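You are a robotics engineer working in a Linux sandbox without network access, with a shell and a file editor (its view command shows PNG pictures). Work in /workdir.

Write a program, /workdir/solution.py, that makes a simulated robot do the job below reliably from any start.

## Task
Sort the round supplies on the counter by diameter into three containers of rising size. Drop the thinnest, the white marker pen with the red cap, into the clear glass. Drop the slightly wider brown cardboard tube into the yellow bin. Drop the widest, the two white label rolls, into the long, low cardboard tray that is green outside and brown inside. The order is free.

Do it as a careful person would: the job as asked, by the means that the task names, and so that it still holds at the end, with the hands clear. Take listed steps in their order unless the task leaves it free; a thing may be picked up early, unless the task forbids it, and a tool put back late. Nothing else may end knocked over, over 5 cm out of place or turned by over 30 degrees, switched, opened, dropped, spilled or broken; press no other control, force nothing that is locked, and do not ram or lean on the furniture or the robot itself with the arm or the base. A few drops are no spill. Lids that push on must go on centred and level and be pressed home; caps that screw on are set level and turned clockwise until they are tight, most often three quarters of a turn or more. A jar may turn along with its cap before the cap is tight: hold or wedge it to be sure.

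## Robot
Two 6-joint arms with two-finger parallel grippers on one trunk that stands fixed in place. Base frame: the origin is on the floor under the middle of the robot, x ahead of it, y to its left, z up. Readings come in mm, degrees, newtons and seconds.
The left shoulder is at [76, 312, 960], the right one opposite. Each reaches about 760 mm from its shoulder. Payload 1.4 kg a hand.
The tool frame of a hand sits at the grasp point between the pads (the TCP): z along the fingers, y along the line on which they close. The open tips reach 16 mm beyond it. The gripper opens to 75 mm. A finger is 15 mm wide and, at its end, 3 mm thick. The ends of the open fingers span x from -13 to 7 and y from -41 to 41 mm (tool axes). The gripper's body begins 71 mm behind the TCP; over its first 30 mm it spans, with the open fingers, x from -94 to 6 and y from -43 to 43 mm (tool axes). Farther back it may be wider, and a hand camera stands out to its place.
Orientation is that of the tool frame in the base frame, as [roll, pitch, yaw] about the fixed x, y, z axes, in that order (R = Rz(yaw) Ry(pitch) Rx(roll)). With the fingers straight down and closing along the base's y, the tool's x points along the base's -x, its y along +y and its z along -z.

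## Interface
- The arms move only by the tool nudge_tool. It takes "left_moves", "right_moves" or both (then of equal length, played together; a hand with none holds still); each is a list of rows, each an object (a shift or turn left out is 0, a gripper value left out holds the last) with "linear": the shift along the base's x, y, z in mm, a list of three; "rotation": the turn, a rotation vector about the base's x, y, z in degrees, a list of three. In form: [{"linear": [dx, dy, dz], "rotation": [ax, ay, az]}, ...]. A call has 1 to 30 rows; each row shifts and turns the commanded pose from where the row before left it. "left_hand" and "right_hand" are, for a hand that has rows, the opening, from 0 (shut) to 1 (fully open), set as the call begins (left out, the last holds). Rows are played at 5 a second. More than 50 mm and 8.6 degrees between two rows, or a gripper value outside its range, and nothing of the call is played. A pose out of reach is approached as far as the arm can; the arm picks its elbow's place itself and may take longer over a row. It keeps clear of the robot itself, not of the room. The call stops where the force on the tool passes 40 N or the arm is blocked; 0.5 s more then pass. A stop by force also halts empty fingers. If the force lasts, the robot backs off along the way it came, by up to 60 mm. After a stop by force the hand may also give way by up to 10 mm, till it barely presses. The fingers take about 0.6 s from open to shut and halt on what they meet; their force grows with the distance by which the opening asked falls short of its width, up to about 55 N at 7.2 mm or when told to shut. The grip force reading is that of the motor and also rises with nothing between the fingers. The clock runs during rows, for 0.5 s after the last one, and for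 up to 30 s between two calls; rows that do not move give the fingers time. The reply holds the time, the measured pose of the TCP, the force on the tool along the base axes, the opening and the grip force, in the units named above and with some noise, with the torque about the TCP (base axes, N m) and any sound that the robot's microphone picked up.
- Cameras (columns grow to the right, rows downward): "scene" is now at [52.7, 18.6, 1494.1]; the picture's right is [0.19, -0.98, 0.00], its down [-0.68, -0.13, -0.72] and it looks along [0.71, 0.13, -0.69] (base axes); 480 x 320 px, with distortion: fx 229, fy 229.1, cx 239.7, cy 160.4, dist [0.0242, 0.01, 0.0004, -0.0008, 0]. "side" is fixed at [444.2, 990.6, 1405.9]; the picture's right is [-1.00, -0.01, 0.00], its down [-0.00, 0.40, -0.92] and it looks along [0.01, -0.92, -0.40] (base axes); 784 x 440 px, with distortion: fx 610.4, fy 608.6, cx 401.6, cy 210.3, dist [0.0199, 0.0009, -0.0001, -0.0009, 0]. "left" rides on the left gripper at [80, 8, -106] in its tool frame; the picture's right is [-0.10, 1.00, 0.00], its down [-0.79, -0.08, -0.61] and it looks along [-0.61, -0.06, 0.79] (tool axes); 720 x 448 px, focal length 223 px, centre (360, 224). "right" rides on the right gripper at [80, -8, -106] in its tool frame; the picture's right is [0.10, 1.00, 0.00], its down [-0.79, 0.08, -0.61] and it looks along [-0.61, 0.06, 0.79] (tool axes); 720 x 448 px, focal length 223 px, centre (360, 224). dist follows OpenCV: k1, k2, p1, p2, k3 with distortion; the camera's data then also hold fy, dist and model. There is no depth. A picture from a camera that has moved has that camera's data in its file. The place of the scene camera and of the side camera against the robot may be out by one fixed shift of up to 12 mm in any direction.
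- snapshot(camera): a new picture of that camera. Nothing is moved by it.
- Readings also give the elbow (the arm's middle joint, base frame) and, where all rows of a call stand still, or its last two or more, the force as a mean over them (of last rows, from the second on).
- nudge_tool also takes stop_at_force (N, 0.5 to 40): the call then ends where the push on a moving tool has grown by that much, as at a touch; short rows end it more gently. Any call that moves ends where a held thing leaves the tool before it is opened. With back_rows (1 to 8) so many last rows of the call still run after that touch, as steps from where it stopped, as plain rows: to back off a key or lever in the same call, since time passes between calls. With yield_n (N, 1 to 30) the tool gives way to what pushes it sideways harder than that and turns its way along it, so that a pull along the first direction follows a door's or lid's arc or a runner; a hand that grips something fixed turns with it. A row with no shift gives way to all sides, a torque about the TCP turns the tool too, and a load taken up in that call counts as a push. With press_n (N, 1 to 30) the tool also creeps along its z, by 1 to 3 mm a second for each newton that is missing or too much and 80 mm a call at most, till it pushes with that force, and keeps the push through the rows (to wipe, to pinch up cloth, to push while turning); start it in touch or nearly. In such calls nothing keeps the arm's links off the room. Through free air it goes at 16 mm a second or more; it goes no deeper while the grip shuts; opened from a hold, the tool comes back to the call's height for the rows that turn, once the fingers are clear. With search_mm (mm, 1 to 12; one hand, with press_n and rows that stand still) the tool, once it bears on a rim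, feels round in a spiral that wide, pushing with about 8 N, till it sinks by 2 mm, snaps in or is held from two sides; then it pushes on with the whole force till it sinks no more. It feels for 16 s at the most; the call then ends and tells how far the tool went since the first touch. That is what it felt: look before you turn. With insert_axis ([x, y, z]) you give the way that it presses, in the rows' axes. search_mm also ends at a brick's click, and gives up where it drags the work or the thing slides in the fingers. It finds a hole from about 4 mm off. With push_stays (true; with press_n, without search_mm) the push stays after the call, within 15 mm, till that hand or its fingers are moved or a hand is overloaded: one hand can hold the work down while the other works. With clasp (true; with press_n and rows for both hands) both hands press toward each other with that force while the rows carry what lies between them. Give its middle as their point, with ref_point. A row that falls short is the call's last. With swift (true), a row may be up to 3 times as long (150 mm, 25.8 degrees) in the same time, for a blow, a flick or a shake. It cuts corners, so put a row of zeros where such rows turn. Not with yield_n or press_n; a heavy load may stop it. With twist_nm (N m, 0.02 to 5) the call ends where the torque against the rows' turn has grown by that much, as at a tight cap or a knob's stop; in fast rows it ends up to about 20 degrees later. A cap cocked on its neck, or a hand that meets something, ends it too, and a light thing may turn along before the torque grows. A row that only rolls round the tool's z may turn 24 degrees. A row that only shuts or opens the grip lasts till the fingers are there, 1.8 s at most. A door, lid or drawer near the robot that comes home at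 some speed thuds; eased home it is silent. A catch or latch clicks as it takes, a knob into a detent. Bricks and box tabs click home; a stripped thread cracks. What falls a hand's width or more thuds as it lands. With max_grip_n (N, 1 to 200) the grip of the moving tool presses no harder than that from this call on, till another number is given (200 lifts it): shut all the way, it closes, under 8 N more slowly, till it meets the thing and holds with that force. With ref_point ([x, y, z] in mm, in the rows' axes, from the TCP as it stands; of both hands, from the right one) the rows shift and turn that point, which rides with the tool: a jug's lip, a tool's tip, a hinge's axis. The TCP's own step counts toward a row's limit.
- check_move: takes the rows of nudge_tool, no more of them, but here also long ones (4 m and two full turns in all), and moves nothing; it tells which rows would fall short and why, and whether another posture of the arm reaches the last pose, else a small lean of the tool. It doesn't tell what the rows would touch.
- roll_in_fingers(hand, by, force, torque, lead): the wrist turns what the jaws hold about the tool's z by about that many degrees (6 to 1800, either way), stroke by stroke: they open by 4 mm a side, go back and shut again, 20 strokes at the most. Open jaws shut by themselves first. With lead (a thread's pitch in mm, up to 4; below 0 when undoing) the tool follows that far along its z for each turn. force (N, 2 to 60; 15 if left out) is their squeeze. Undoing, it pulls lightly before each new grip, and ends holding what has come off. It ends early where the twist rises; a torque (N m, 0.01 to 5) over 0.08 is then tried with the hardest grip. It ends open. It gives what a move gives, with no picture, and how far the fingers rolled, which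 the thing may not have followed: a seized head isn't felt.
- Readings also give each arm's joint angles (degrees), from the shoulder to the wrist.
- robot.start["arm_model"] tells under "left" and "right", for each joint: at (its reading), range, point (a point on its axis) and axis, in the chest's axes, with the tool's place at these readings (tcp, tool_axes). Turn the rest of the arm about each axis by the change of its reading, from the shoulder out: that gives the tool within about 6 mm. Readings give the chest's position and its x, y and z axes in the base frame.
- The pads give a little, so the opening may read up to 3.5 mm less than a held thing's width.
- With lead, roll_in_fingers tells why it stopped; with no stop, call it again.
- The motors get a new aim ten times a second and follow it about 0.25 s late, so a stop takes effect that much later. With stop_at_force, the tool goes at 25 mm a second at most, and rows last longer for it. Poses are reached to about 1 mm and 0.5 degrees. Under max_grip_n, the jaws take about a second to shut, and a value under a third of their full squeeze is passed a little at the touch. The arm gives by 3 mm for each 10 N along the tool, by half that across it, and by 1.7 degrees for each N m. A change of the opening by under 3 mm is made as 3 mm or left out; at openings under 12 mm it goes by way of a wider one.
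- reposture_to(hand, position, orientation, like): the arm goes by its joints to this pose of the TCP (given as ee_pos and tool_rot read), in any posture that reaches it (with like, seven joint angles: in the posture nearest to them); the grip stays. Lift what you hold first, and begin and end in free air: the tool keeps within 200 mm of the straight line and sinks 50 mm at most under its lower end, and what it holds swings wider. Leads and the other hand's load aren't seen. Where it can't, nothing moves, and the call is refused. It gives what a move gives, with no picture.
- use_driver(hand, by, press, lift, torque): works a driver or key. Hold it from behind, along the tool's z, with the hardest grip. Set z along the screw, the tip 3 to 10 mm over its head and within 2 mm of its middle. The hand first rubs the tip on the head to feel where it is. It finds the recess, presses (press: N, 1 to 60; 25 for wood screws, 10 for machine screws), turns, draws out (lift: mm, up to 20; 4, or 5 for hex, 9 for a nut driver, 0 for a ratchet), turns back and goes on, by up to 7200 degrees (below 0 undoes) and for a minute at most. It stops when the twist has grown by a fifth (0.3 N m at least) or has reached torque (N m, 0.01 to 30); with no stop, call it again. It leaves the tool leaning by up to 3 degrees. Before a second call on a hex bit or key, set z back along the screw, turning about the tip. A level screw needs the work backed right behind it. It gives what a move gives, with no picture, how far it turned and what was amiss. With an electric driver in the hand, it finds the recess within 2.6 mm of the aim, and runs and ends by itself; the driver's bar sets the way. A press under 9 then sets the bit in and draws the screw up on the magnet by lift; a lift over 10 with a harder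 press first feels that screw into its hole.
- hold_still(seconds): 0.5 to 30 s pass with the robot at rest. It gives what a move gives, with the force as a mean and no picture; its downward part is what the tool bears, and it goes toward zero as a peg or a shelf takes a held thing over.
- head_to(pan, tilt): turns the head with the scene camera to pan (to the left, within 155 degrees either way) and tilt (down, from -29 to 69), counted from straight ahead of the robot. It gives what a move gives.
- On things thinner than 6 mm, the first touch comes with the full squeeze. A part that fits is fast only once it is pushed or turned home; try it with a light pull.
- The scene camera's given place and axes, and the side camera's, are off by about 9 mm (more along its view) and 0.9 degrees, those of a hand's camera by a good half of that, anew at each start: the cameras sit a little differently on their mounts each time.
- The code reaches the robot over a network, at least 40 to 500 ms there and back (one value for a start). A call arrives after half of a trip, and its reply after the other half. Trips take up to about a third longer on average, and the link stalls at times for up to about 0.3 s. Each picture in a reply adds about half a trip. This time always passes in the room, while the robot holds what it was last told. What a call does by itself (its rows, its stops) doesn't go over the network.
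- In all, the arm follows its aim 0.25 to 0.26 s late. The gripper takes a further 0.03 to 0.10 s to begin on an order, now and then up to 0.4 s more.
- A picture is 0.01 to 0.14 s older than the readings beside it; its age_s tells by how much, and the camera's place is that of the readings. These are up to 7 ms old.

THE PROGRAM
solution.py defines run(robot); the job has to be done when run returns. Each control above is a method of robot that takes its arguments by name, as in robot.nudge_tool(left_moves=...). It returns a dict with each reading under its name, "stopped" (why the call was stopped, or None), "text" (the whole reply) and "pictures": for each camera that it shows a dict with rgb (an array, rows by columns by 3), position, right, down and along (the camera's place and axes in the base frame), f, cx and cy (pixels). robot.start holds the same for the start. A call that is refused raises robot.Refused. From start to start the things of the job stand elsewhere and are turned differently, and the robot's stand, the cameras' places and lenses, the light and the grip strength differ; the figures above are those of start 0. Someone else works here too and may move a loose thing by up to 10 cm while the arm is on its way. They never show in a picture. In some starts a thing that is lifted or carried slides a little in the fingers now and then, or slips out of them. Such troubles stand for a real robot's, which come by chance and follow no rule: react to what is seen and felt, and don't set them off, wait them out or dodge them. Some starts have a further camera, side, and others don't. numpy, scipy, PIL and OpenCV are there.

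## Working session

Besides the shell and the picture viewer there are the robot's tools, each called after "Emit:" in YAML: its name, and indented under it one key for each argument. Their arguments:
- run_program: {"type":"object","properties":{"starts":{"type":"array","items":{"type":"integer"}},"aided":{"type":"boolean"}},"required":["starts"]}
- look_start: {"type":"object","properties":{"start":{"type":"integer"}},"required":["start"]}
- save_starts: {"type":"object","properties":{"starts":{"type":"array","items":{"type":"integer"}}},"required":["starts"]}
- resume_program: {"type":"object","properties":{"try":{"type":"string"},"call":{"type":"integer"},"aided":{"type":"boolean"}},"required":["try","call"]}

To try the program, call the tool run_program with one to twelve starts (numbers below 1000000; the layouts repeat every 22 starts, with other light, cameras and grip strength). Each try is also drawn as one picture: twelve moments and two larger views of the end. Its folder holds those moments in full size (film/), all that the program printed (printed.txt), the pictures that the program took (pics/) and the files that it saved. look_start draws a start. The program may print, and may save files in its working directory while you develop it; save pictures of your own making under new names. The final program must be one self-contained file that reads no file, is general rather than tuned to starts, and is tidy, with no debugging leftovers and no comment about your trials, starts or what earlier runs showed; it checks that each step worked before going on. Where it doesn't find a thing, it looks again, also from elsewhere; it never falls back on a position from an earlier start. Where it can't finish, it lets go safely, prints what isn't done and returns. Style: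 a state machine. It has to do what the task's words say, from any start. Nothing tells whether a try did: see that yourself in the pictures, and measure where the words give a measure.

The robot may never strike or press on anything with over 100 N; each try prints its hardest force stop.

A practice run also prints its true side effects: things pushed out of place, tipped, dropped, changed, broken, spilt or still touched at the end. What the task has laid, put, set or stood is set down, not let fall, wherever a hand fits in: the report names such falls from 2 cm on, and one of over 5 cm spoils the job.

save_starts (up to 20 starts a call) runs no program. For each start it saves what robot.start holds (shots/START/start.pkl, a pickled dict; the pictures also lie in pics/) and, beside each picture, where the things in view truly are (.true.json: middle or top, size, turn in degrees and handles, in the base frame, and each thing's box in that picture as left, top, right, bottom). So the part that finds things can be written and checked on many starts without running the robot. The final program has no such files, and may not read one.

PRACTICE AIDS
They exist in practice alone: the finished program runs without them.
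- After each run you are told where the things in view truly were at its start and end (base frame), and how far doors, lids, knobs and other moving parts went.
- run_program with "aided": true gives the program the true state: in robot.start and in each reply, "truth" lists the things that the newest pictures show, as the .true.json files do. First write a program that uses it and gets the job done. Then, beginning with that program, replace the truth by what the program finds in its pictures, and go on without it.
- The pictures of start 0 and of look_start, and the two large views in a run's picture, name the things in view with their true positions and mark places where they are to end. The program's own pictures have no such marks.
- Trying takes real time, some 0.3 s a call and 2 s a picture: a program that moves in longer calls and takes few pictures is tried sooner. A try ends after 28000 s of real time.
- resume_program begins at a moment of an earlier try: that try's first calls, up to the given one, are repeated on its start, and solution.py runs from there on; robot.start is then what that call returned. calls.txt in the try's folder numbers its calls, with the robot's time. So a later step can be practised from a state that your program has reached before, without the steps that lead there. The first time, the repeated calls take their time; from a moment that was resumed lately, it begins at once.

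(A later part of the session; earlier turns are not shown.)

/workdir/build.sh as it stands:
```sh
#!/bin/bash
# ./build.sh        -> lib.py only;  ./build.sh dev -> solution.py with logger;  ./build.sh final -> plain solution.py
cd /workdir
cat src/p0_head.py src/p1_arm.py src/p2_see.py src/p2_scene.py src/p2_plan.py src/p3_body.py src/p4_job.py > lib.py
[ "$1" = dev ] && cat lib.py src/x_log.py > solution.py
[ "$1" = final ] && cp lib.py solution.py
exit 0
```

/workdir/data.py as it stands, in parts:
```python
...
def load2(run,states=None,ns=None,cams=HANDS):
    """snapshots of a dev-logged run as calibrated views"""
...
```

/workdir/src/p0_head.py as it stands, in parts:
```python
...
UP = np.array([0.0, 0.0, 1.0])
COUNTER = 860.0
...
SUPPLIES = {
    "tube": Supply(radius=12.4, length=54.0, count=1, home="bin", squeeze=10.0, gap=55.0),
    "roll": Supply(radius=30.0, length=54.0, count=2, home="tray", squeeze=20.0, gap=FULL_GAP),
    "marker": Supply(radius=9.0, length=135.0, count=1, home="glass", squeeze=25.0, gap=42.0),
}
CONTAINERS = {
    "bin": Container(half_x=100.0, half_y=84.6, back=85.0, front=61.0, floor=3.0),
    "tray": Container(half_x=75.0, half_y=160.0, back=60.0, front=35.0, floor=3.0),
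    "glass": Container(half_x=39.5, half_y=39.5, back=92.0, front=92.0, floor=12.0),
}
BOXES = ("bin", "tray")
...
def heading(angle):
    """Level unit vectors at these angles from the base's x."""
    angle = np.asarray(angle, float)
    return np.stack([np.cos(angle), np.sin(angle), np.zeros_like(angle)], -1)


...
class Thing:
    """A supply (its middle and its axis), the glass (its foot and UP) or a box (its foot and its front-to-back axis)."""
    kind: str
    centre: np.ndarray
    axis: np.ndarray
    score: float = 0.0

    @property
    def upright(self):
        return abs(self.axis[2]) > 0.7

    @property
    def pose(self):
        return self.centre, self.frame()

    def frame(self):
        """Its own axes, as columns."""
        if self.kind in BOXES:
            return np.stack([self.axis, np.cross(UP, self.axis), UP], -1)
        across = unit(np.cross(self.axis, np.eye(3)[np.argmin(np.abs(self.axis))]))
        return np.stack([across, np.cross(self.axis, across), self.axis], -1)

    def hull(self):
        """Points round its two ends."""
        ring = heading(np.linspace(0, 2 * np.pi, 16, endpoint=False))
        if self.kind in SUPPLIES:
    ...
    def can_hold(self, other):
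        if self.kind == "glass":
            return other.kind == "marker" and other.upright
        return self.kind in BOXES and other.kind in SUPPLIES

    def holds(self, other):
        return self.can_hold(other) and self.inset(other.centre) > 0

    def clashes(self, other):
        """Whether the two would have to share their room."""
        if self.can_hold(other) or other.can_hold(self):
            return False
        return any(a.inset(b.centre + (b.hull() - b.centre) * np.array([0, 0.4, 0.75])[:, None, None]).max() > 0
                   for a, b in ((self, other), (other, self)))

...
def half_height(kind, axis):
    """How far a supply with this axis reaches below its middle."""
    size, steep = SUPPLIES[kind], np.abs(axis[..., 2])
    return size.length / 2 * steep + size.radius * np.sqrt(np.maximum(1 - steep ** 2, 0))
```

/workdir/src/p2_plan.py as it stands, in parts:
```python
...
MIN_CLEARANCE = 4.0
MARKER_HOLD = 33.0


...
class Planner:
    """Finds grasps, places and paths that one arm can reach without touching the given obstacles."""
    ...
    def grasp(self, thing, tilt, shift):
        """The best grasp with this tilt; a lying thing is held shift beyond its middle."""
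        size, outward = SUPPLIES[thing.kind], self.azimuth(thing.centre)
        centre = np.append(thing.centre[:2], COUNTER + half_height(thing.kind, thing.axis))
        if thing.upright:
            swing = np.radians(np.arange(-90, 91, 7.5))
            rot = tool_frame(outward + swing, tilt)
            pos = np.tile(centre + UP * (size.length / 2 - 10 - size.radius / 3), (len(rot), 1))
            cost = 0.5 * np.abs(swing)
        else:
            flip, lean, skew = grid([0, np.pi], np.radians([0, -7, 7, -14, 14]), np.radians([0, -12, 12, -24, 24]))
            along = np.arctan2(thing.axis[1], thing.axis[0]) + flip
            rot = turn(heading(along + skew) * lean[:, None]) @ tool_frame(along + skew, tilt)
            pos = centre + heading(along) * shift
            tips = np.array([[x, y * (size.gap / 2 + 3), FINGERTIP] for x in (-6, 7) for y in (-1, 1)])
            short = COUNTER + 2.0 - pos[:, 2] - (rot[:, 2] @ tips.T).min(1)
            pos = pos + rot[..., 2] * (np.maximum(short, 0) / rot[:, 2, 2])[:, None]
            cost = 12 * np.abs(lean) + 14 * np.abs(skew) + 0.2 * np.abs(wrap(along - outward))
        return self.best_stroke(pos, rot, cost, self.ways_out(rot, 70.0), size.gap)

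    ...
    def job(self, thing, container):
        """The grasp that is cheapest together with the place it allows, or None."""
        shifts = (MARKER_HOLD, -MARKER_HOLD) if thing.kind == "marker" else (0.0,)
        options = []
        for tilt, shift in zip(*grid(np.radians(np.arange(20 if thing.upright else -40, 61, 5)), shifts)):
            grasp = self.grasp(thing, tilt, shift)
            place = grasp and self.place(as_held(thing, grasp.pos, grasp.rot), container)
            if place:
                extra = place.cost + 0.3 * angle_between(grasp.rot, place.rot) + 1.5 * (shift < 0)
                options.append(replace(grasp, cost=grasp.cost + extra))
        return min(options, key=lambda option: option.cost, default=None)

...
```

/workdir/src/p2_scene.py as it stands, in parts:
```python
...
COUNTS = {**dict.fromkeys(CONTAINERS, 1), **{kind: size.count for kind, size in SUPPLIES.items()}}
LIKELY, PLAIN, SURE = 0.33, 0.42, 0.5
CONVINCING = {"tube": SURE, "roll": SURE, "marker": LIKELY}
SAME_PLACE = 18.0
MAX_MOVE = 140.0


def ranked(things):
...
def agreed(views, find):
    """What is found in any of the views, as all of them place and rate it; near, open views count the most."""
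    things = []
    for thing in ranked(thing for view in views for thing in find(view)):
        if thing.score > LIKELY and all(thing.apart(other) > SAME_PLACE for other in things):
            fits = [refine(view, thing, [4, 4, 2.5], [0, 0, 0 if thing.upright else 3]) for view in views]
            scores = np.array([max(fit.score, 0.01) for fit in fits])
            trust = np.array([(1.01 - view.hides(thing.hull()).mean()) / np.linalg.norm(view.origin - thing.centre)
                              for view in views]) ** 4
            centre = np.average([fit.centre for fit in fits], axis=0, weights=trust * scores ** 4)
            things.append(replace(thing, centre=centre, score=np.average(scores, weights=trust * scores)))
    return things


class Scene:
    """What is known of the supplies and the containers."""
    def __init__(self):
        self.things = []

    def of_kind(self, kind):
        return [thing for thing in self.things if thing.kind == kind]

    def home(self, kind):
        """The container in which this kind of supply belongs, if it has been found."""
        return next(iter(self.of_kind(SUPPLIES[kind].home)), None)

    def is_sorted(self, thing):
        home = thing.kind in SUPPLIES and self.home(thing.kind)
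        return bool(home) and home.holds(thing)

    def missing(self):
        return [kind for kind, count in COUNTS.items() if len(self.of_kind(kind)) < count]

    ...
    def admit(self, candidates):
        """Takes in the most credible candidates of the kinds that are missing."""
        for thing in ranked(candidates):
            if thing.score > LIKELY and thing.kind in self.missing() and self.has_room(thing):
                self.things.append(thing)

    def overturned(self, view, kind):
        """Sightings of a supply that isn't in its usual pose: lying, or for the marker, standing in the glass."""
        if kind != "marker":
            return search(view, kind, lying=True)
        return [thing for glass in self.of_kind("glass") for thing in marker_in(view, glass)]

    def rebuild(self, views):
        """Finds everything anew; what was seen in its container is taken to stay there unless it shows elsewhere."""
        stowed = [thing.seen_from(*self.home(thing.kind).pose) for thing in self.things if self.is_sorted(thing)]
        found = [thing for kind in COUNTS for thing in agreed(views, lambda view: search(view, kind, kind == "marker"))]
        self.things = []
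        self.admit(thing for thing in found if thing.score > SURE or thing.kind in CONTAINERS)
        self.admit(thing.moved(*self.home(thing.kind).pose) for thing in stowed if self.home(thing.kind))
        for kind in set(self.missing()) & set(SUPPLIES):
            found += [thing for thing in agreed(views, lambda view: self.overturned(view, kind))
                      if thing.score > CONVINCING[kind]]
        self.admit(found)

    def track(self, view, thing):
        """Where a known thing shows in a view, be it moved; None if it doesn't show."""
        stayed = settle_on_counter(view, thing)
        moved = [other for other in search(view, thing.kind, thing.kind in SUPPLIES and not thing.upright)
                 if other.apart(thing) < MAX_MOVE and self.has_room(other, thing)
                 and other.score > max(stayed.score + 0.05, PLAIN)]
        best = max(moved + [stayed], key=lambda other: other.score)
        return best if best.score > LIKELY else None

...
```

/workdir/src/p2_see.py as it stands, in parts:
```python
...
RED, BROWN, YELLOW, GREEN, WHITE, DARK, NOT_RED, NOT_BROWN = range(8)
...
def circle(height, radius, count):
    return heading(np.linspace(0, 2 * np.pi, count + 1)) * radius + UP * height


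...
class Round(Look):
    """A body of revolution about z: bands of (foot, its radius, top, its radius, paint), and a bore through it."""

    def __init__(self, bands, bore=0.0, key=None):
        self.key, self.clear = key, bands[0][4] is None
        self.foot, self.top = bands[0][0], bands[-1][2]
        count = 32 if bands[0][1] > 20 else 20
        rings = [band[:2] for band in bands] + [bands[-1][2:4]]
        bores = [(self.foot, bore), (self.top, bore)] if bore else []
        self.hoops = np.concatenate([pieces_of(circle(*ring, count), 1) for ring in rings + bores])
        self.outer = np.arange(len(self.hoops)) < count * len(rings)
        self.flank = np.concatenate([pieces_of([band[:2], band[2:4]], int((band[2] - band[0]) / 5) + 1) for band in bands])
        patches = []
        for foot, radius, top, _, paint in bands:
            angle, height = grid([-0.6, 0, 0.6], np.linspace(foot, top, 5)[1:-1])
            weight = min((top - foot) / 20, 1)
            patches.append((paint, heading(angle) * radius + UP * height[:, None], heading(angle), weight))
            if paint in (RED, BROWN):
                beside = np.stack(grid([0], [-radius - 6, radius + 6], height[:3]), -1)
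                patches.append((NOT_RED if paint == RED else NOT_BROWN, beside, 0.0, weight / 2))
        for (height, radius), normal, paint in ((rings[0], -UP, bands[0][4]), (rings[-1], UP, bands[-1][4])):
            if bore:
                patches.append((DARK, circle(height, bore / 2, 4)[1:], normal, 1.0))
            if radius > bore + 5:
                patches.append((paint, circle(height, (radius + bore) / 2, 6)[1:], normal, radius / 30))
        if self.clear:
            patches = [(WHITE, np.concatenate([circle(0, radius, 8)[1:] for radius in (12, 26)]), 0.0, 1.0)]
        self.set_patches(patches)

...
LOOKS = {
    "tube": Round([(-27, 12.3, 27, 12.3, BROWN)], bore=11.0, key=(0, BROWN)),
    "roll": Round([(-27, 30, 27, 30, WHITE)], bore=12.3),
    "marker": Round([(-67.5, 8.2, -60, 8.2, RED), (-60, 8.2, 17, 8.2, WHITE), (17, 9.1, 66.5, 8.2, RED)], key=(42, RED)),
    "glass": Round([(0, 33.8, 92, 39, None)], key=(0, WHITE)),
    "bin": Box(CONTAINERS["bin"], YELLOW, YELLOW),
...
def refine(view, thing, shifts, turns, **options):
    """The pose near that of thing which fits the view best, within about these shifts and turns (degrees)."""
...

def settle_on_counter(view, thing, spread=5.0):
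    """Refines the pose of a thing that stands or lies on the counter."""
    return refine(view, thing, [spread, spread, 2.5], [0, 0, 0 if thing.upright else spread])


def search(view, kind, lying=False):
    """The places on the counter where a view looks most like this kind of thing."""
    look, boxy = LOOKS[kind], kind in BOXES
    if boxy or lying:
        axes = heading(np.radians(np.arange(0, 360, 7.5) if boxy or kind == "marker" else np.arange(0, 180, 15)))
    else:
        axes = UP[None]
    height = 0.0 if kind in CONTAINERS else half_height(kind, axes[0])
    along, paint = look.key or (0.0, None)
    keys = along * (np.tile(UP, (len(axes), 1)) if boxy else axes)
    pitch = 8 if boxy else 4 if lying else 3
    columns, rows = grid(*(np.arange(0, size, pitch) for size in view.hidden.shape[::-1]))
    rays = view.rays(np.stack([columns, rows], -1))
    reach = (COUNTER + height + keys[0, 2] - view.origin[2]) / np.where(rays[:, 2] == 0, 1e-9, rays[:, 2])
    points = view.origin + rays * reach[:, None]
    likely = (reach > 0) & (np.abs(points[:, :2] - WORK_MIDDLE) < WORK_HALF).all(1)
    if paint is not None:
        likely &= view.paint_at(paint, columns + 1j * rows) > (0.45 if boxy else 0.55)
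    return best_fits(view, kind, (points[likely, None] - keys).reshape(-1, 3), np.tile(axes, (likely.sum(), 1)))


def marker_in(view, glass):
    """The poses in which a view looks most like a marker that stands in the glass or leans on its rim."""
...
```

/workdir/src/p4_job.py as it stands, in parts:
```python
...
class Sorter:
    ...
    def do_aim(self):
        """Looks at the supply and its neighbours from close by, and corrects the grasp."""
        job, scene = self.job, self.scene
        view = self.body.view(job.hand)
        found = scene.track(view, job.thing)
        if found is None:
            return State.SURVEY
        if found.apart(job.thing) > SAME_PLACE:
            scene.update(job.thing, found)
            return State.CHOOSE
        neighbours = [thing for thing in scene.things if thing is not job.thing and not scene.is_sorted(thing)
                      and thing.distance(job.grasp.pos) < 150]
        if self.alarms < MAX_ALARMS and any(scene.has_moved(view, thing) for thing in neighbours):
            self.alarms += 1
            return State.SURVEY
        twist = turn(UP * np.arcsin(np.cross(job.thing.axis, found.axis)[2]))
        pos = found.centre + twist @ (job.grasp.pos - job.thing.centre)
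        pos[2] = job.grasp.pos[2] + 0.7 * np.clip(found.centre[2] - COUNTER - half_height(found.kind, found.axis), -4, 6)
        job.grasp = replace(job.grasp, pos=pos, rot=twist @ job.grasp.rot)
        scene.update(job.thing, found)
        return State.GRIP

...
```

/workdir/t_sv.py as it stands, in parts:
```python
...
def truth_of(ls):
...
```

View /workdir/v/a.png

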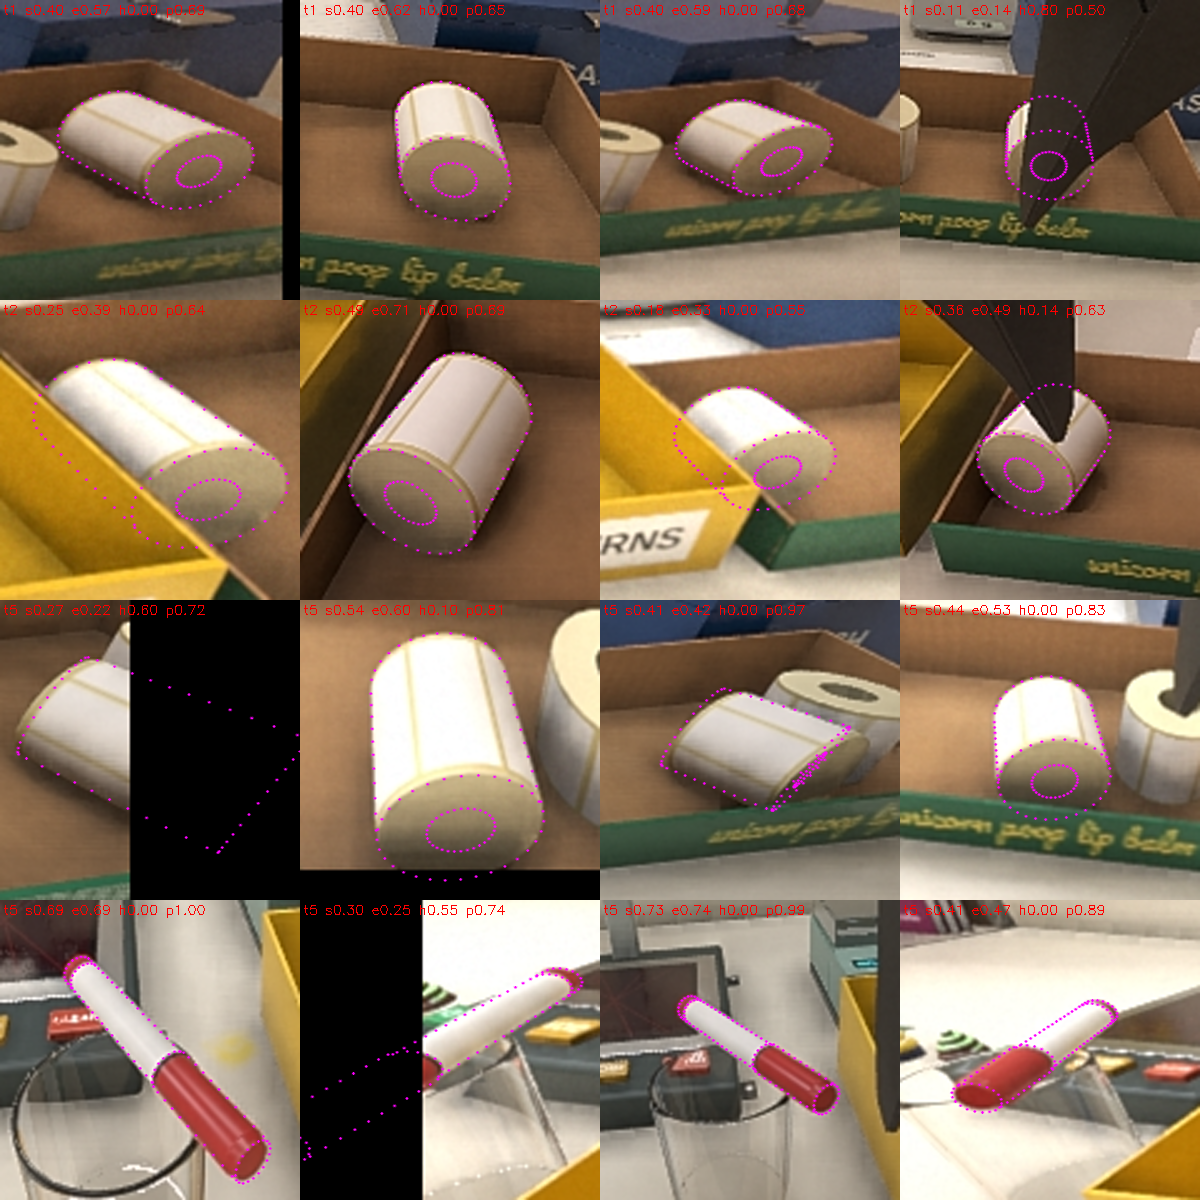

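```bash
cd /workdir && python - <<'EOF'
p='src/p2_see.py'; s=open(p).read()
s=s.replace('''    """A body of revolution about z: bands of (foot, its radius, top, its radius, paint), and a bore through it."""''','''    """A body of revolution about z: bands of (foot, its radius, top, its radius, paint), and a bore in its top."""''')
s=s.replace('''        bores = [(self.foot, bore), (self.top, bore)] if bore else []
''','''        bores = [(self.top, bore)] if bore else []
''')
a=s.index('        for (height, radius), normal, paint in ((rings[0], -UP'); b=s.index('        if self.clear:')
s=s[:a]+'''        radius, paint = bands[-1][3:]
        if bore:
            patches.append((DARK, circle(self.top, bore / 2, 4)[1:], UP, 1.0))
        if radius > bore + 5:
            patches.append((paint, circle(self.top, (radius + bore) / 2, 6)[1:], UP, radius / 30))
'''+s[b:]
a=s.index('def search('); b=s.index('    along, paint = look.key')
s=s[:a]+'''def search(view, kind, lying=False, perch=0.0):
    """The places on the counter, or this far above it, where a view looks most like this kind of thing."""
    look, boxy = LOOKS[kind], kind in BOXES
    if boxy or kind == "marker":
        axes = heading(np.radians(np.arange(0, 360, 7.5)))
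    else:
        axes = np.vstack([heading(np.radians(np.arange(0, 360, 20))), -UP]) if lying else UP[None]
    height = perch + (0.0 if kind in CONTAINERS else half_height(kind, axes[0]))
'''+s[b:]
s=s.replace('def search(view, kind, lying=False, perch=0.0)','def search(view, kind, overturned=False, perch=0.0)').replace('-UP]) if lying else UP[None]','-UP]) if overturned else UP[None]').replace('pitch = 8 if boxy else 4 if lying else 3','pitch = 8 if boxy else 3 if len(axes) == 1 else 4')
open(p,'w').write(s)

p='src/p2_scene.py'; s=open(p).read()
s=s.replace('''agreed(views, lambda view: search(view, kind, kind == "marker"))''','''agreed(views, lambda view: search(view, kind))''')
s=s.replace('''search(view, thing.kind, thing.kind in SUPPLIES and not thing.upright)''','''search(view, thing.kind, thing.axis[2] < 0.7)''')
s=s.replace('''        """Sightings of a supply that isn't in its usual pose: lying, or for the marker, standing in the glass."""
        if kind != "marker":
            return search(view, kind, lying=True)
        return [thing for glass in self.of_kind("glass") for thing in marker_in(view, glass)]
''','''        """Sightings of a supply out of its usual pose: tipped over, or for the marker, in the glass or on a perch."""
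        if kind != "marker":
            return search(view, kind, overturned=True)
        return ([thing for glass in self.of_kind("glass") for thing in marker_in(view, glass)]
                + [thing for perch in PERCHES for thing in search(view, kind, perch=perch) if thing.score > SURE])
''')
s=s.replace('''MAX_MOVE = 140.0
''','''MAX_MOVE = 140.0
PERCHES = (25.0, 45.0, 70.0, CONTAINERS["glass"].back)
''')
open(p,'w').write(s)

p='src/p0_head.py'; s=open(p).read()
s=s.replace('''    @property
    def pose(self):''','''    @property
    def underside(self):
        return self.centre[2] - (half_height(self.kind, self.axis) if self.kind in SUPPLIES else 0.0)

    @property
    def support(self):
        """The height of what it rests on: the counter, unless it is clearly higher."""
        return self.underside if self.underside > COUNTER + 16 else COUNTER

    @property
    def pose(self):''')
s=s.replace('''        if self.can_hold(other) or other.can_hold(self):
            return False
''','''        low, high = sorted((self, other), key=lambda thing: thing.underside)
        if self.can_hold(other) or other.can_hold(self) or high.underside > low.hull()[:, 2].max() - 10:
            return False
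''')
open(p,'w').write(s)

p='src/p2_plan.py'; s=open(p).read()
s=s.replace('centre = np.append(thing.centre[:2], COUNTER + half_height(thing.kind, thing.axis))','centre = thing.centre + UP * (thing.support - thing.underside)')
s=s.replace('short = COUNTER + 2.0 - pos','short = thing.support + 2.0 - pos')
s=s.replace('MARKER_HOLD = 33.0\n','MARKER_HOLDS = {33.0: 0.0, -33.0: 1.5, 52.0: 4.0, -52.0: 5.5}  # distance from the middle toward the cap: its cost\n')
s=s.replace('''        shifts = (MARKER_HOLD, -MARKER_HOLD) if thing.kind == "marker" else (0.0,)
''','''        holds = MARKER_HOLDS if thing.kind == "marker" else {0.0: 0.0}
''')
s=s.replace('61, 5)), shifts)):','61, 5)), list(holds))):').replace('+ 1.5 * (shift < 0)','+ holds[shift]')
open(p,'w').write(s)

p='src/p4_job.py'; s=open(p).read()
s=s.replace('''0.7 * np.clip(found.centre[2] - COUNTER - half_height(found.kind, found.axis), -4, 6)''','''0.7 * np.clip(found.underside - job.thing.support, -4, 6)''')
open(p,'w').write(s)
EOF
./build.sh dev && cat > t_ly2.py <<'EOF'
from t_c import *
import time
np.set_printoptions(suppress=True,precision=1,linewidth=200)
for run in sorted(glob.glob('runs/014*')):
    ls=load2(run,states=['SURVEY']); i=max(i for i in range(len(ls)) if i==0 or ls[i]['n']-ls[i-1]['n']>4 or ls[i]['tool'][0][0]>485 and ls[i]['cam']=='left'); g=ls[i:i+4]
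    t0=time.time(); sc=Scene(); sc.rebuild([l['view'] for l in g]); T=truth_of(g)
    print(run,'%.1fs'%(time.time()-t0),sc.missing(),' | '.join('%s%s %.2f/%.0f'%(t.kind,'' if t.kind in BOXES or t.axis[2]>0.7 else 'L',t.score,min([np.linalg.norm(t.centre-c) for k,c in T if k==t.kind] or [99])) for t in sc.things))
    for t in sc.things:
        if t.kind in SUPPLIES and not sc.is_sorted(t):
            for h in (0,1):
                t0=time.time(); j=Planner(g[h]['arm'],[o for o in sc.things if o is not t]).job(t,sc.home(t.kind)); print('   ',t.kind,t.centre,g[h]['cam'],j and (j.pos,j.cost),'%.1fs'%(time.time()-t0))
EOF
python t_ly2.py
```

```text
runs/014_start0 3.8s [] roll 0.83/4 | roll 0.83/5 | bin 0.73/2 | tray 0.72/4 | glass 0.35/3 | tubeL 0.70/3 | marker 0.47/1
runs/014_start1 7.1s [] roll 0.79/5 | tray 0.79/3 | tube 0.75/6 | bin 0.65/2 | glass 0.42/8 | rollL 0.75/3 | marker 0.34/6
runs/014_start2 8.2s [] roll 0.77/3 | bin 0.64/2 | tray 0.61/4 | glass 0.56/7 | rollL 0.70/4 | tubeL 0.68/2 | marker 0.48/7
runs/014_start4 4.2s [] roll 0.79/10 | roll 0.77/16 | tube 0.76/7 | tray 0.72/8 | bin 0.63/7 | glass 0.33/3 | markerL 0.50/4
runs/014_start5 8.2s [] roll 0.71/4 | bin 0.66/4 | tray 0.60/6 | glass 0.49/8 | rollL 0.72/3 | markerL 0.70/1 | tubeL 0.66/2
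    marker [566.3 207.6 958.7] left (array([530.7, 186.9, 968.5]), np.float64(6.397205823942526)) 0.6s
    marker [566.3 207.6 958.7] right None 0.1s
runs/014_start6 3.7s ['marker'] roll 0.76/2 | roll 0.74/2 | tray 0.73/6 | tube 0.68/7 | bin 0.67/3 | glass 0.55/2
```

```bash
cd /workdir && python - <<'EOF'
p='src/p2_see.py'; s=open(p).read()
a=s.index('def settle_on_counter('); b=s.index('def search(')
s=s[:a]+'''def fit_near(view, thing, spread=5.0):
    """Refines the pose of a thing at rest: it may be turned if it lies, and may lean if it is a standing marker."""
    turns = [0, 0, spread] if not thing.upright else [3, 3, 0] if thing.kind == "marker" else [0, 0, 0]
    return refine(view, thing, [spread, spread, 2.5], turns)


'''+s[b:]
s=s.replace('settle_on_counter','fit_near')
open(p,'w').write(s)
p='src/p2_scene.py'; s=open(p).read()
s=s.replace('settle_on_counter','fit_near').replace('refine(view, thing, [4, 4, 2.5], [0, 0, 0 if thing.upright else 3])','fit_near(view, thing, 4.0)')
s=s.replace('LIKELY, PLAIN, SURE = 0.33, 0.42, 0.5','FAINT, LIKELY, PLAIN, SURE = 0.25, 0.33, 0.42, 0.5')
s=s.replace('''        self.things = []
        self.admit(thing for thing in found if thing.score > SURE or thing.kind in CONTAINERS)
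''','''        known, self.things = self.things, []
        self.admit(thing for thing in found if thing.score > SURE or thing.kind in CONTAINERS)
        self.admit(thing for thing in known if thing.kind in CONTAINERS and thing.kind in self.missing()
                   and any(fit_near(view, thing).score > FAINT for view in views))
''')
open(p,'w').write(s)
EOF
./build.sh dev && python t_ly2.py && OMP_NUM_THREADS=1 OPENBLAS_NUM_THREADS=1 timeout 520 python t_sv.py 012 013 | grep -v "weak \['glass 0.[34]./.'\] false \[\]"
```

```text
runs/014_start0 4.1s [] roll 0.83/4 | roll 0.83/5 | bin 0.73/2 | tray 0.73/4 | glass 0.35/3 | tubeL 0.70/3 | marker 0.54/4
runs/014_start1 7.0s [] roll 0.79/5 | tray 0.79/3 | tube 0.75/6 | bin 0.65/2 | glass 0.42/8 | rollL 0.75/3 | marker 0.60/5
runs/014_start2 8.1s [] roll 0.77/3 | bin 0.64/2 | tray 0.61/4 | glass 0.56/7 | rollL 0.70/4 | tubeL 0.68/2 | marker 0.52/3
runs/014_start4 4.2s [] roll 0.79/10 | roll 0.77/16 | tube 0.76/7 | tray 0.72/8 | bin 0.63/7 | glass 0.33/3 | markerL 0.59/3
runs/014_start5 8.7s [] roll 0.71/4 | bin 0.66/4 | tray 0.60/6 | glass 0.49/8 | rollL 0.71/3 | markerL 0.70/1 | tubeL 0.66/2
    marker [566.4 207.6 958.7] left (array([530.7, 187. , 968.4]), np.float64(6.372549640682976)) 0.5s
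    marker [566.4 207.6 958.7] right None 0.1s
runs/014_start6 3.8s ['marker'] roll 0.76/2 | roll 0.74/2 | tray 0.73/6 | tube 0.68/7 | bin 0.67/3 | glass 0.55/2
012_start4 n155 missing [] weak ['roll 0.79/18', 'glass 0.40/4'] false []
012_start4 n187 missing [] weak ['roll 0.75/15', 'glass 0.42/1'] false []
012_start4 n218 missing [] weak ['roll 0.76/18', 'glass 0.42/1', 'marker 0.48/3'] false []
012_start5 n129 missing [] weak ['marker 0.47/11'] false []
013_start10 n121 missing [] weak ['tube 0.56/14'] false []
013_start15 n122 missing [] weak ['glass 0.36/1', 'marker 0.33/5'] false []
013_start17 n34 missing [] weak [] false ['tube 0.40', 'tubeL 0.38', 'tube 0.39']
013_start17 n66 missing [] weak [] false ['tube 0.41']
013_start17 n120 missing [] weak ['glass 0.38/3', 'marker 0.35/8'] false []
013_start19 n61 missing [] weak [] false ['tube 0.62']
013_start19 n86 missing [] weak [] false ['tube 0.65']
013_start19 n115 missing [] weak ['glass 0.41/3', 'marker 0.38/8'] false []
013_start20 n33 missing [] weak [] false ['tube 0.67']
013_start20 n117 missing [] weak ['marker 0.44/7'] false []
104 surveys
```

```bash
cd /workdir && ./build.sh dev && python -c "import solution; print(solution.DROP)" && rm -rf old/src_v3 && cp -r src old/src_v3 && wc -l lib.py && ls runs | tail -3
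```

```text
['tube', 'roll', 'marker']
1427 lib.py
014_start4
014_start5
014_start6
```

Emit:
run_program:
  starts: [5,7,8,9,10,11]
  aided: true

```text
start 5: the program ran to its end; ended at 485 s after 202 calls; force stops 0; side effects: none; picture: runs/015_start5/film.png
truly, at the start (base frame, mm): marker pen middle [510.0, 356.0, 869.0], turned -126.0 degrees; water glass middle [548.0, 224.0, 906.0], turned 175.0 degrees; spent label core middle [433.0, 19.0, 887.0], turned 168.0 degrees; returns bin middle [590.0, 40.0, 902.0], turned -90.0 degrees; label roll middle [409.0, -212.0, 887.0], turned -102.0 degrees; lip balm tray top [560.0, -230.0, 862.0], turned -90.0 degrees; label roll middle [416.0, -85.0, 887.0], turned 168.0 degrees; lip balm tray middle [560.0, -230.0, 890.0], turned -90.0 degrees; top supply chest drawer middle [694.0, -320.0, 744.0], slid to 0.0 (shut 0.0, open 615.0); price checker switch middle [656.0, 388.0, 899.0], turned to 12.0 degrees (shut -12.0, open 12.0); cash box middle [740.0, -430.0, 897.0], turned -90.0 degrees; cash box lid middle [737.0, -430.0, 950.0], turned to -0.0 degrees (shut 0.0, open 105.0); mint swirl lid middle [700.0, 515.0, 883.0], turned -90.0 degrees; mint lip balm tester middle [700.0, 515.0, 866.0], turned -90.0 degrees; lemon swirl lid middle [700.0, 590.0, 883.0], turned -90.0 degrees; lemon lip balm tester middle [700.0, 590.0, 866.0], turned -90.0 degrees
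truly, at the end (base frame, mm): marker pen middle [567.0, 218.0, 937.0], turned 172.0 degrees; water glass middle [548.0, 224.0, 906.0], turned 175.0 degrees; spent label core middle [515.0, 71.0, 875.0], turned 167.0 degrees; returns bin middle [590.0, 40.0, 902.0], turned -90.0 degrees; label roll middle [528.0, -169.0, 893.0], turned -89.0 degrees; lip balm tray top [560.0, -231.0, 862.0], turned -90.0 degrees; label roll middle [558.0, -300.0, 890.0], turned 145.0 degrees; cash box key middle [672.0, -430.0, 946.0], turned to 0.0 degrees (shut 0.0, open 90.0); price checker switch middle [656.0, 388.0, 899.0], turned to 12.0 degrees (shut -12.0, open 12.0); lip balm tray middle [560.0, -231.0, 890.0], turned -90.0 degrees; void key middle [656.0, 310.0, 898.0], slid to -0.0 (shut 0.0, open 3.0); clear key middle [656.0, 250.0, 898.0], slid to -0.0 (shut 0.0, open 3.0); cash box lid middle [737.0, -430.0, 950.0], turned to -0.0 degrees (shut 0.0, open 105.0); mint swirl lid middle [700.0, 515.0, 883.0], turned -90.0 degrees; mint lip balm tester middle [700.0, 515.0, 866.0], turned -90.0 degrees; cash box middle [740.0, -430.0, 897.0], turned -90.0 degrees
truly, parts that move: top supply chest drawer slides from 0 (shut) to 615 (open) mm: 0 at the start, 0 to 0 on the way, 0 at the end; price checker switch turns from -12 (shut) to 12 (open) degrees: 12 at the start, 12 to 12 on the way, 12 at the end; cash box lid turns from 0 (shut) to 105 (open) degrees: -0 at the start, -0 to -0 on the way, -0 at the end; clear key slides from 0 (shut) to 3 (open) mm: -0 at the start, -0 to -0 on the way, -0 at the end; void key slides from 0 (shut) to 3 (open) mm: -0 at the start, -0 to -0 on the way, -0 at the end; print key slides from 0 (shut) to 3 (open) mm: -0 at the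 start, -0 to -0 on the way, -0 at the end; cash box key turns from 0 (shut) to 90 (open) degrees: 0 at the start, 0 to 0 on the way, 0 at the end; label printer lid turns from 0 (shut) to 110 (open) degrees: -0 at the start, -0 to -0 on the way, -0 at the end
The tube slipped out of the fingers.
The roll slipped out of the fingers.
The marker slipped out of the fingers.
Not done: 1 x tube not seen in the bin.

start 7: the program ran to its end; ended at 666 s after 262 calls; force stops 0; side effects: none; picture: runs/015_start7/film.png
truly, at the start (base frame, mm): marker pen middle [405.0, 196.0, 869.0], turned 129.0 degrees; water glass middle [592.0, 205.0, 906.0], turned -172.0 degrees; spent label core middle [491.0, 105.0, 887.0], turned 147.0 degrees; returns bin middle [590.0, -60.0, 902.0], turned -90.0 degrees; label roll middle [418.0, -257.0, 887.0], turned -107.0 degrees; lip balm tray top [560.0, -330.0, 862.0], turned -90.0 degrees; label roll middle [420.0, -73.0, 887.0], turned 114.0 degrees; lip balm tray middle [560.0, -330.0, 890.0], turned -90.0 degrees; price checker switch middle [656.0, 288.0, 899.0], turned to 12.0 degrees (shut -12.0, open 12.0); void key middle [656.0, 210.0, 898.0], slid to -0.0 (shut 0.0, open 3.0); clear key middle [656.0, 150.0, 898.0], slid to -0.0 (shut 0.0, open 3.0); mint swirl lid middle [700.0, 415.0, 883.0], turned -90.0 degrees; lemon swirl lid middle [700.0, 490.0, 883.0], turned -90.0 degrees; lemon lip balm tester middle [700.0, 490.0, 866.0], turned -90.0 degrees; left counter cupboard door middle [429.0, 299.0, 491.0], turned to 0.0 degrees (shut 0.0, open 108.0); mint lip balm middle [700.0, 605.0, 877.0], turned -85.0 degrees
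truly, at the end (base frame, mm): marker pen middle [574.0, 192.0, 939.0], turned -150.0 degrees; water glass middle [592.0, 205.0, 906.0], turned -172.0 degrees; spent label core middle [538.0, -15.0, 875.0], turned 95.0 degrees; returns bin middle [590.0, -60.0, 902.0], turned -90.0 degrees; label roll middle [561.0, -261.0, 890.0], turned -106.0 degrees; lip balm tray top [560.0, -330.0, 862.0], turned -90.0 degrees; label roll middle [567.0, -400.0, 890.0], turned 77.0 degrees; lip balm tray middle [560.0, -330.0, 890.0], turned -90.0 degrees; cash box key middle [672.0, -530.0, 946.0], turned to 0.0 degrees (shut 0.0, open 90.0); price checker switch middle [656.0, 288.0, 899.0], turned to 12.0 degrees (shut -12.0, open 12.0); mint swirl lid middle [700.0, 415.0, 883.0], turned -90.0 degrees; lemon swirl lid middle [700.0, 490.0, 883.0], turned -90.0 degrees; mint lip balm tester middle [700.0, 415.0, 866.0], turned -90.0 degrees; lemon lip balm tester middle [700.0, 490.0, 866.0], turned -90.0 degrees; void key middle [656.0, 210.0, 898.0], slid to -0.0 (shut 0.0, open 3.0); cash box lid middle [737.0, -530.0, 950.0], turned to -0.0 degrees (shut 0.0, open 105.0)
truly, parts that move: price checker switch turns from -12 (shut) to 12 (open) degrees: 12 at the start, 12 to 12 on the way, 12 at the end; void key slides from 0 (shut) to 3 (open) mm: -0 at the start, -0 to -0 on the way, -0 at the end; clear key slides from 0 (shut) to 3 (open) mm: -0 at the start, -0 to -0 on the way, -0 at the end; left counter cupboard door turns from 0 (shut) to 108 (open) degrees: 0 at the start, 0 to 0 on the way, 0 at the end; cash box key turns from 0 (shut) to 90 (open) degrees: 0 at the start, 0 to 0 on the way, 0 at the end; print key slides from 0 (shut) to 3 (open) mm: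 -0 at the start, -0 to -0 on the way, -0 at the end; label printer lid turns from 0 (shut) to 110 (open) degrees: -0 at the start, -0 to -0 on the way, -0 at the end; cash box lid turns from 0 (shut) to 105 (open) degrees: -0 at the start, -0 to -0 on the way, -0 at the end
The tube slipped out of the fingers.
The roll slipped out of the fingers.
The marker slipped out of the fingers.
Not done: 1 x tube not seen in the bin.

start 8: the program ran to its end; ended at 609 s after 244 calls; force stops 0; side effects: none; picture: runs/015_start8/film.png
truly, at the start (base frame, mm): marker pen middle [467.0, 289.0, 869.0], turned -116.0 degrees; water glass middle [629.0, 99.0, 906.0], turned -76.0 degrees; spent label core middle [484.0, 15.0, 887.0], turned 154.0 degrees; returns bin middle [640.0, -60.0, 902.0], turned -90.0 degrees; label roll middle [470.0, -299.0, 887.0], turned -143.0 degrees; lip balm tray top [610.0, -330.0, 862.0], turned -90.0 degrees; label roll middle [454.0, -57.0, 887.0], turned 3.0 degrees; lip balm tray middle [610.0, -330.0, 890.0], turned -90.0 degrees; top supply chest drawer middle [744.0, -420.0, 744.0], slid to 0.0 (shut 0.0, open 615.0); mint lip balm middle [750.0, 605.0, 877.0], turned -85.0 degrees; lemon swirl lid middle [750.0, 490.0, 883.0], turned -90.0 degrees; lemon lip balm tester middle [750.0, 490.0, 866.0], turned -90.0 degrees; cash box key middle [722.0, -530.0, 946.0], turned to 0.0 degrees (shut 0.0, open 90.0); mint swirl lid middle [750.0, 415.0, 883.0], turned -90.0 degrees; price checker switch middle [706.0, 288.0, 899.0], turned to 12.0 degrees (shut -12.0, open 12.0); stock card middle [820.0, -330.0, 860.0], turned -90.0 degrees
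truly, at the end (base frame, mm): marker pen middle [627.0, 102.0, 940.0], turned -115.0 degrees; water glass middle [629.0, 99.0, 906.0], turned -76.0 degrees; spent label core middle [587.0, -53.0, 875.0], turned 86.0 degrees; returns bin middle [640.0, -60.0, 902.0], turned -90.0 degrees; label roll middle [611.0, -269.0, 893.0], turned -92.0 degrees; lip balm tray top [610.0, -330.0, 862.0], turned -90.0 degrees; label roll middle [617.0, -402.0, 890.0], turned -31.0 degrees; lip balm tray middle [610.0, -330.0, 890.0], turned -90.0 degrees; cash box key middle [722.0, -530.0, 946.0], turned to 0.0 degrees (shut 0.0, open 90.0); price checker switch middle [706.0, 288.0, 899.0], turned to 12.0 degrees (shut -12.0, open 12.0); mint swirl lid middle [750.0, 415.0, 883.0], turned -90.0 degrees; lemon swirl lid middle [750.0, 490.0, 883.0], turned -90.0 degrees; void key middle [706.0, 210.0, 898.0], slid to -0.0 (shut 0.0, open 3.0); lemon lip balm tester middle [750.0, 490.0, 866.0], turned -90.0 degrees
truly, parts that move: top supply chest drawer slides from 0 (shut) to 615 (open) mm: 0 at the start, 0 to 0 on the way, 0 at the end; cash box key turns from 0 (shut) to 90 (open) degrees: 0 at the start, 0 to 0 on the way, 0 at the end; price checker switch turns from -12 (shut) to 12 (open) degrees: 12 at the start, 12 to 12 on the way, 12 at the end; void key slides from 0 (shut) to 3 (open) mm: -0 at the start, -0 to -0 on the way, -0 at the end; clear key slides from 0 (shut) to 3 (open) mm: -0 at the start, -0 to -0 on the way, -0 at the end; print key slides from 0 (shut) to 3 (open) mm: -0 at the start, -0 to -0 on the way, -0 at the end; label printer lid turns from 0 (shut) to 110 (open) degrees: -0 at the start, -0 to -0 on the way, -0 at the end; right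 counter cupboard door turns from 0 (shut) to 108 (open) degrees: 0 at the start, 0 to 0 on the way, 0 at the end
The tube slipped out of the fingers.
The roll slipped out of the fingers.
The marker slipped out of the fingers.
Not done: 1 x tube not seen in the bin.

start 9: the program ran to its end; ended at 409 s after 191 calls; force stops 0; side effects: none; picture: runs/015_start9/film.png
truly, at the start (base frame, mm): marker pen middle [523.0, 358.0, 869.0], turned -119.0 degrees; water glass middle [571.0, 187.0, 906.0], turned -172.0 degrees; spent label core middle [496.0, 116.0, 887.0], turned 150.0 degrees; returns bin middle [640.0, -10.0, 902.0], turned -90.0 degrees; label roll middle [455.0, -194.0, 887.0], turned 159.0 degrees; lip balm tray top [604.0, -316.0, 862.0], turned 93.0 degrees; label roll middle [464.0, -32.0, 887.0], turned -130.0 degrees; lip balm tray middle [604.0, -316.0, 890.0], turned 93.0 degrees; cash box key middle [722.0, -480.0, 946.0], turned to 0.0 degrees (shut 0.0, open 90.0); top supply chest drawer middle [744.0, -370.0, 744.0], slid to 0.0 (shut 0.0, open 615.0); stock card middle [820.0, -280.0, 860.0], turned -90.0 degrees; mint lip balm middle [750.0, 655.0, 877.0], turned -85.0 degrees; lemon swirl lid middle [750.0, 540.0, 883.0], turned -90.0 degrees; price checker switch middle [706.0, 338.0, 899.0], turned to 12.0 degrees (shut -12.0, open 12.0); mint swirl lid middle [750.0, 465.0, 883.0], turned -90.0 degrees; cash box middle [790.0, -480.0, 897.0], turned -90.0 degrees
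truly, at the end (base frame, mm): marker pen middle [567.0, 186.0, 940.0], turned -110.0 degrees; water glass middle [571.0, 187.0, 906.0], turned -172.0 degrees; spent label core middle [637.0, -14.0, 875.0], turned 117.0 degrees; returns bin middle [640.0, -10.0, 902.0], turned -90.0 degrees; label roll middle [609.0, -383.0, 893.0], turned 86.0 degrees; lip balm tray top [604.0, -316.0, 862.0], turned 93.0 degrees; label roll middle [606.0, -246.0, 890.0], turned -167.0 degrees; lip balm tray middle [604.0, -316.0, 890.0], turned 93.0 degrees; cash box key middle [722.0, -480.0, 946.0], turned to 0.0 degrees (shut 0.0, open 90.0); price checker switch middle [706.0, 338.0, 899.0], turned to 12.0 degrees (shut -12.0, open 12.0); void key middle [706.0, 260.0, 898.0], slid to -0.0 (shut 0.0, open 3.0); mint swirl lid middle [750.0, 465.0, 883.0], turned -90.0 degrees; mint lip balm tester middle [750.0, 465.0, 866.0], turned -90.0 degrees; lemon swirl lid middle [750.0, 540.0, 883.0], turned -90.0 degrees; clear key middle [706.0, 200.0, 898.0], slid to -0.0 (shut 0.0, open 3.0); cash box lid middle [787.0, -480.0, 950.0], turned to -0.0 degrees (shut 0.0, open 105.0)
truly, parts that move: cash box key turns from 0 (shut) to 90 (open) degrees: 0 at the start, 0 to 0 on the way, 0 at the end; top supply chest drawer slides from 0 (shut) to 615 (open) mm: 0 at the start, 0 to 0 on the way, 0 at the end; price checker switch turns from -12 (shut) to 12 (open) degrees: 12 at the start, 12 to 12 on the way, 12 at the end; cash box lid turns from 0 (shut) to 105 (open) degrees: -0 at the start, -0 to -0 on the way, -0 at the end; clear key slides from 0 (shut) to 3 (open) mm: -0 at the start, -0 to -0 on the way, -0 at the end; void key slides from 0 (shut) to 3 (open) mm: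 -0 at the start, -0 to -0 on the way, -0 at the end; print key slides from 0 (shut) to 3 (open) mm: -0 at the start, -0 to -0 on the way, -0 at the end; label printer lid turns from 0 (shut) to 110 (open) degrees: -0 at the start, -0 to -0 on the way, -0 at the end
The tube slipped out of the fingers.
The roll slipped out of the fingers.
The marker slipped out of the fingers.
Done: all supplies are in their containers.

start 10: the program ran to its end; ended at 603 s after 241 calls; force stops 0; side effects: none; picture: runs/015_start10/film.png
truly, at the start (base frame, mm): marker pen middle [547.0, 300.0, 869.0], turned 9.0 degrees; water glass middle [540.0, 184.0, 906.0], turned -36.0 degrees; spent label core middle [472.0, 61.0, 887.0], turned -117.0 degrees; returns bin middle [646.0, 2.0, 902.0], turned -1.0 degrees; label roll middle [454.0, -333.0, 887.0], turned -60.0 degrees; lip balm tray top [610.0, -280.0, 862.0], turned -90.0 degrees; label roll middle [456.0, -178.0, 887.0], turned -149.0 degrees; lip balm tray middle [610.0, -280.0, 890.0], turned -90.0 degrees; price checker switch middle [706.0, 338.0, 899.0], turned to 12.0 degrees (shut -12.0, open 12.0); lemon swirl lid middle [750.0, 540.0, 883.0], turned -90.0 degrees; mint swirl lid middle [750.0, 465.0, 883.0], turned -90.0 degrees; mint lip balm middle [750.0, 655.0, 877.0], turned -85.0 degrees; void key middle [706.0, 260.0, 898.0], slid to -0.0 (shut 0.0, open 3.0); left counter cupboard door middle [479.0, 349.0, 491.0], turned to 0.0 degrees (shut 0.0, open 108.0)
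truly, at the end (base frame, mm): marker pen middle [545.0, 174.0, 932.0], turned -49.0 degrees; water glass middle [540.0, 184.0, 906.0], turned -36.0 degrees; spent label core middle [620.0, 5.0, 875.0], turned -120.0 degrees; returns bin middle [646.0, 2.0, 902.0], turned -1.0 degrees; label roll middle [626.0, -347.0, 893.0], turned -90.0 degrees; lip balm tray top [611.0, -280.0, 862.0], turned -90.0 degrees; label roll middle [615.0, -211.0, 890.0], turned -165.0 degrees; lip balm tray middle [611.0, -280.0, 890.0], turned -90.0 degrees; cash box key middle [722.0, -480.0, 946.0], turned to 0.0 degrees (shut 0.0, open 90.0); price checker switch middle [706.0, 338.0, 899.0], turned to 12.0 degrees (shut -12.0, open 12.0); void key middle [706.0, 260.0, 898.0], slid to -0.0 (shut 0.0, open 3.0); mint swirl lid middle [750.0, 465.0, 883.0], turned -90.0 degrees; cash box lid middle [787.0, -480.0, 950.0], turned to -0.0 degrees (shut 0.0, open 105.0); lemon swirl lid middle [750.0, 540.0, 883.0], turned -90.0 degrees; clear key middle [706.0, 200.0, 898.0], slid to -0.0 (shut 0.0, open 3.0)
truly, parts that move: price checker switch turns from -12 (shut) to 12 (open) degrees: 12 at the start, 12 to 12 on the way, 12 at the end; void key slides from 0 (shut) to 3 (open) mm: -0 at the start, -0 to -0 on the way, -0 at the end; left counter cupboard door turns from 0 (shut) to 108 (open) degrees: 0 at the start, 0 to 0 on the way, 0 at the end; clear key slides from 0 (shut) to 3 (open) mm: -0 at the start, -0 to -0 on the way, -0 at the end; cash box key turns from 0 (shut) to 90 (open) degrees: 0 at the start, 0 to 0 on the way, 0 at the end; print key slides from 0 (shut) to 3 (open) mm: -0 at the start, -0 to -0 on the way, -0 at the end; cash box lid turns from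 0 (shut) to 105 (open) degrees: -0 at the start, -0 to -0 on the way, -0 at the end; label printer lid turns from 0 (shut) to 110 (open) degrees: -0 at the start, -0 to -0 on the way, -0 at the end
The tube slipped out of the fingers.
The roll slipped out of the fingers.
The marker slipped out of the fingers.
Not done: 1 x tube not seen in the bin.

start 11: the program ran to its end; ended at 319 s after 156 calls; force stops 0; side effects: none; picture: runs/015_start11/film.png
truly, at the start (base frame, mm): marker pen middle [470.0, 329.0, 869.0], turned 126.0 degrees; water glass middle [600.0, 205.0, 906.0], turned -164.0 degrees; spent label core middle [474.0, -82.0, 887.0], turned -107.0 degrees; returns bin middle [640.0, -60.0, 902.0], turned -90.0 degrees; label roll middle [482.0, -304.0, 887.0], turned -12.0 degrees; lip balm tray top [610.0, -330.0, 862.0], turned -90.0 degrees; label roll middle [483.0, -185.0, 887.0], turned 66.0 degrees; lip balm tray middle [610.0, -330.0, 890.0], turned -90.0 degrees; mint lip balm middle [750.0, 605.0, 877.0], turned -85.0 degrees; top supply chest drawer middle [744.0, -420.0, 744.0], slid to 0.0 (shut 0.0, open 615.0); lemon swirl lid middle [750.0, 490.0, 883.0], turned -90.0 degrees; lemon lip balm tester middle [750.0, 490.0, 866.0], turned -90.0 degrees; cash box key middle [722.0, -530.0, 946.0], turned to 0.0 degrees (shut 0.0, open 90.0); mint swirl lid middle [750.0, 415.0, 883.0], turned -90.0 degrees; price checker switch middle [706.0, 288.0, 899.0], turned to 12.0 degrees (shut -12.0, open 12.0); stock card middle [820.0, -330.0, 860.0], turned -90.0 degrees
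truly, at the end (base frame, mm): marker pen middle [611.0, 188.0, 938.0], turned -46.0 degrees; water glass middle [600.0, 205.0, 906.0], turned -164.0 degrees; spent label core middle [619.0, -59.0, 890.0], turned -113.0 degrees; returns bin middle [640.0, -60.0, 902.0], turned -90.0 degrees; label roll middle [615.0, -320.0, 893.0], turned -93.0 degrees; lip balm tray top [609.0, -330.0, 862.0], turned -90.0 degrees; label roll middle [613.0, -401.0, 890.0], turned 77.0 degrees; lip balm tray middle [609.0, -330.0, 890.0], turned -90.0 degrees; cash box key middle [722.0, -530.0, 946.0], turned to 0.0 degrees (shut 0.0, open 90.0); price checker switch middle [706.0, 288.0, 899.0], turned to 12.0 degrees (shut -12.0, open 12.0); mint swirl lid middle [750.0, 415.0, 883.0], turned -90.0 degrees; lemon swirl lid middle [750.0, 490.0, 883.0], turned -90.0 degrees; lemon lip balm tester middle [750.0, 490.0, 866.0], turned -90.0 degrees; void key middle [706.0, 210.0, 898.0], slid to -0.0 (shut 0.0, open 3.0)
truly, parts that move: top supply chest drawer slides from 0 (shut) to 615 (open) mm: 0 at the start, 0 to 0 on the way, 0 at the end; cash box key turns from 0 (shut) to 90 (open) degrees: 0 at the start, 0 to 0 on the way, 0 at the end; price checker switch turns from -12 (shut) to 12 (open) degrees: 12 at the start, 12 to 12 on the way, 12 at the end; void key slides from 0 (shut) to 3 (open) mm: -0 at the start, -0 to -0 on the way, -0 at the end; clear key slides from 0 (shut) to 3 (open) mm: -0 at the start, -0 to -0 on the way, -0 at the end; print key slides from 0 (shut) to 3 (open) mm: -0 at the start, -0 to -0 on the way, -0 at the end; label printer lid turns from 0 (shut) to 110 (open) degrees: -0 at the start, -0 to -0 on the way, -0 at the end; right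 counter cupboard door turns from 0 (shut) to 108 (open) degrees: 0 at the start, 0 to 0 on the way, 0 at the end
The tube slipped out of the fingers.
The roll slipped out of the fingers.
The marker slipped out of the fingers.
Done: all supplies are in their containers.
```

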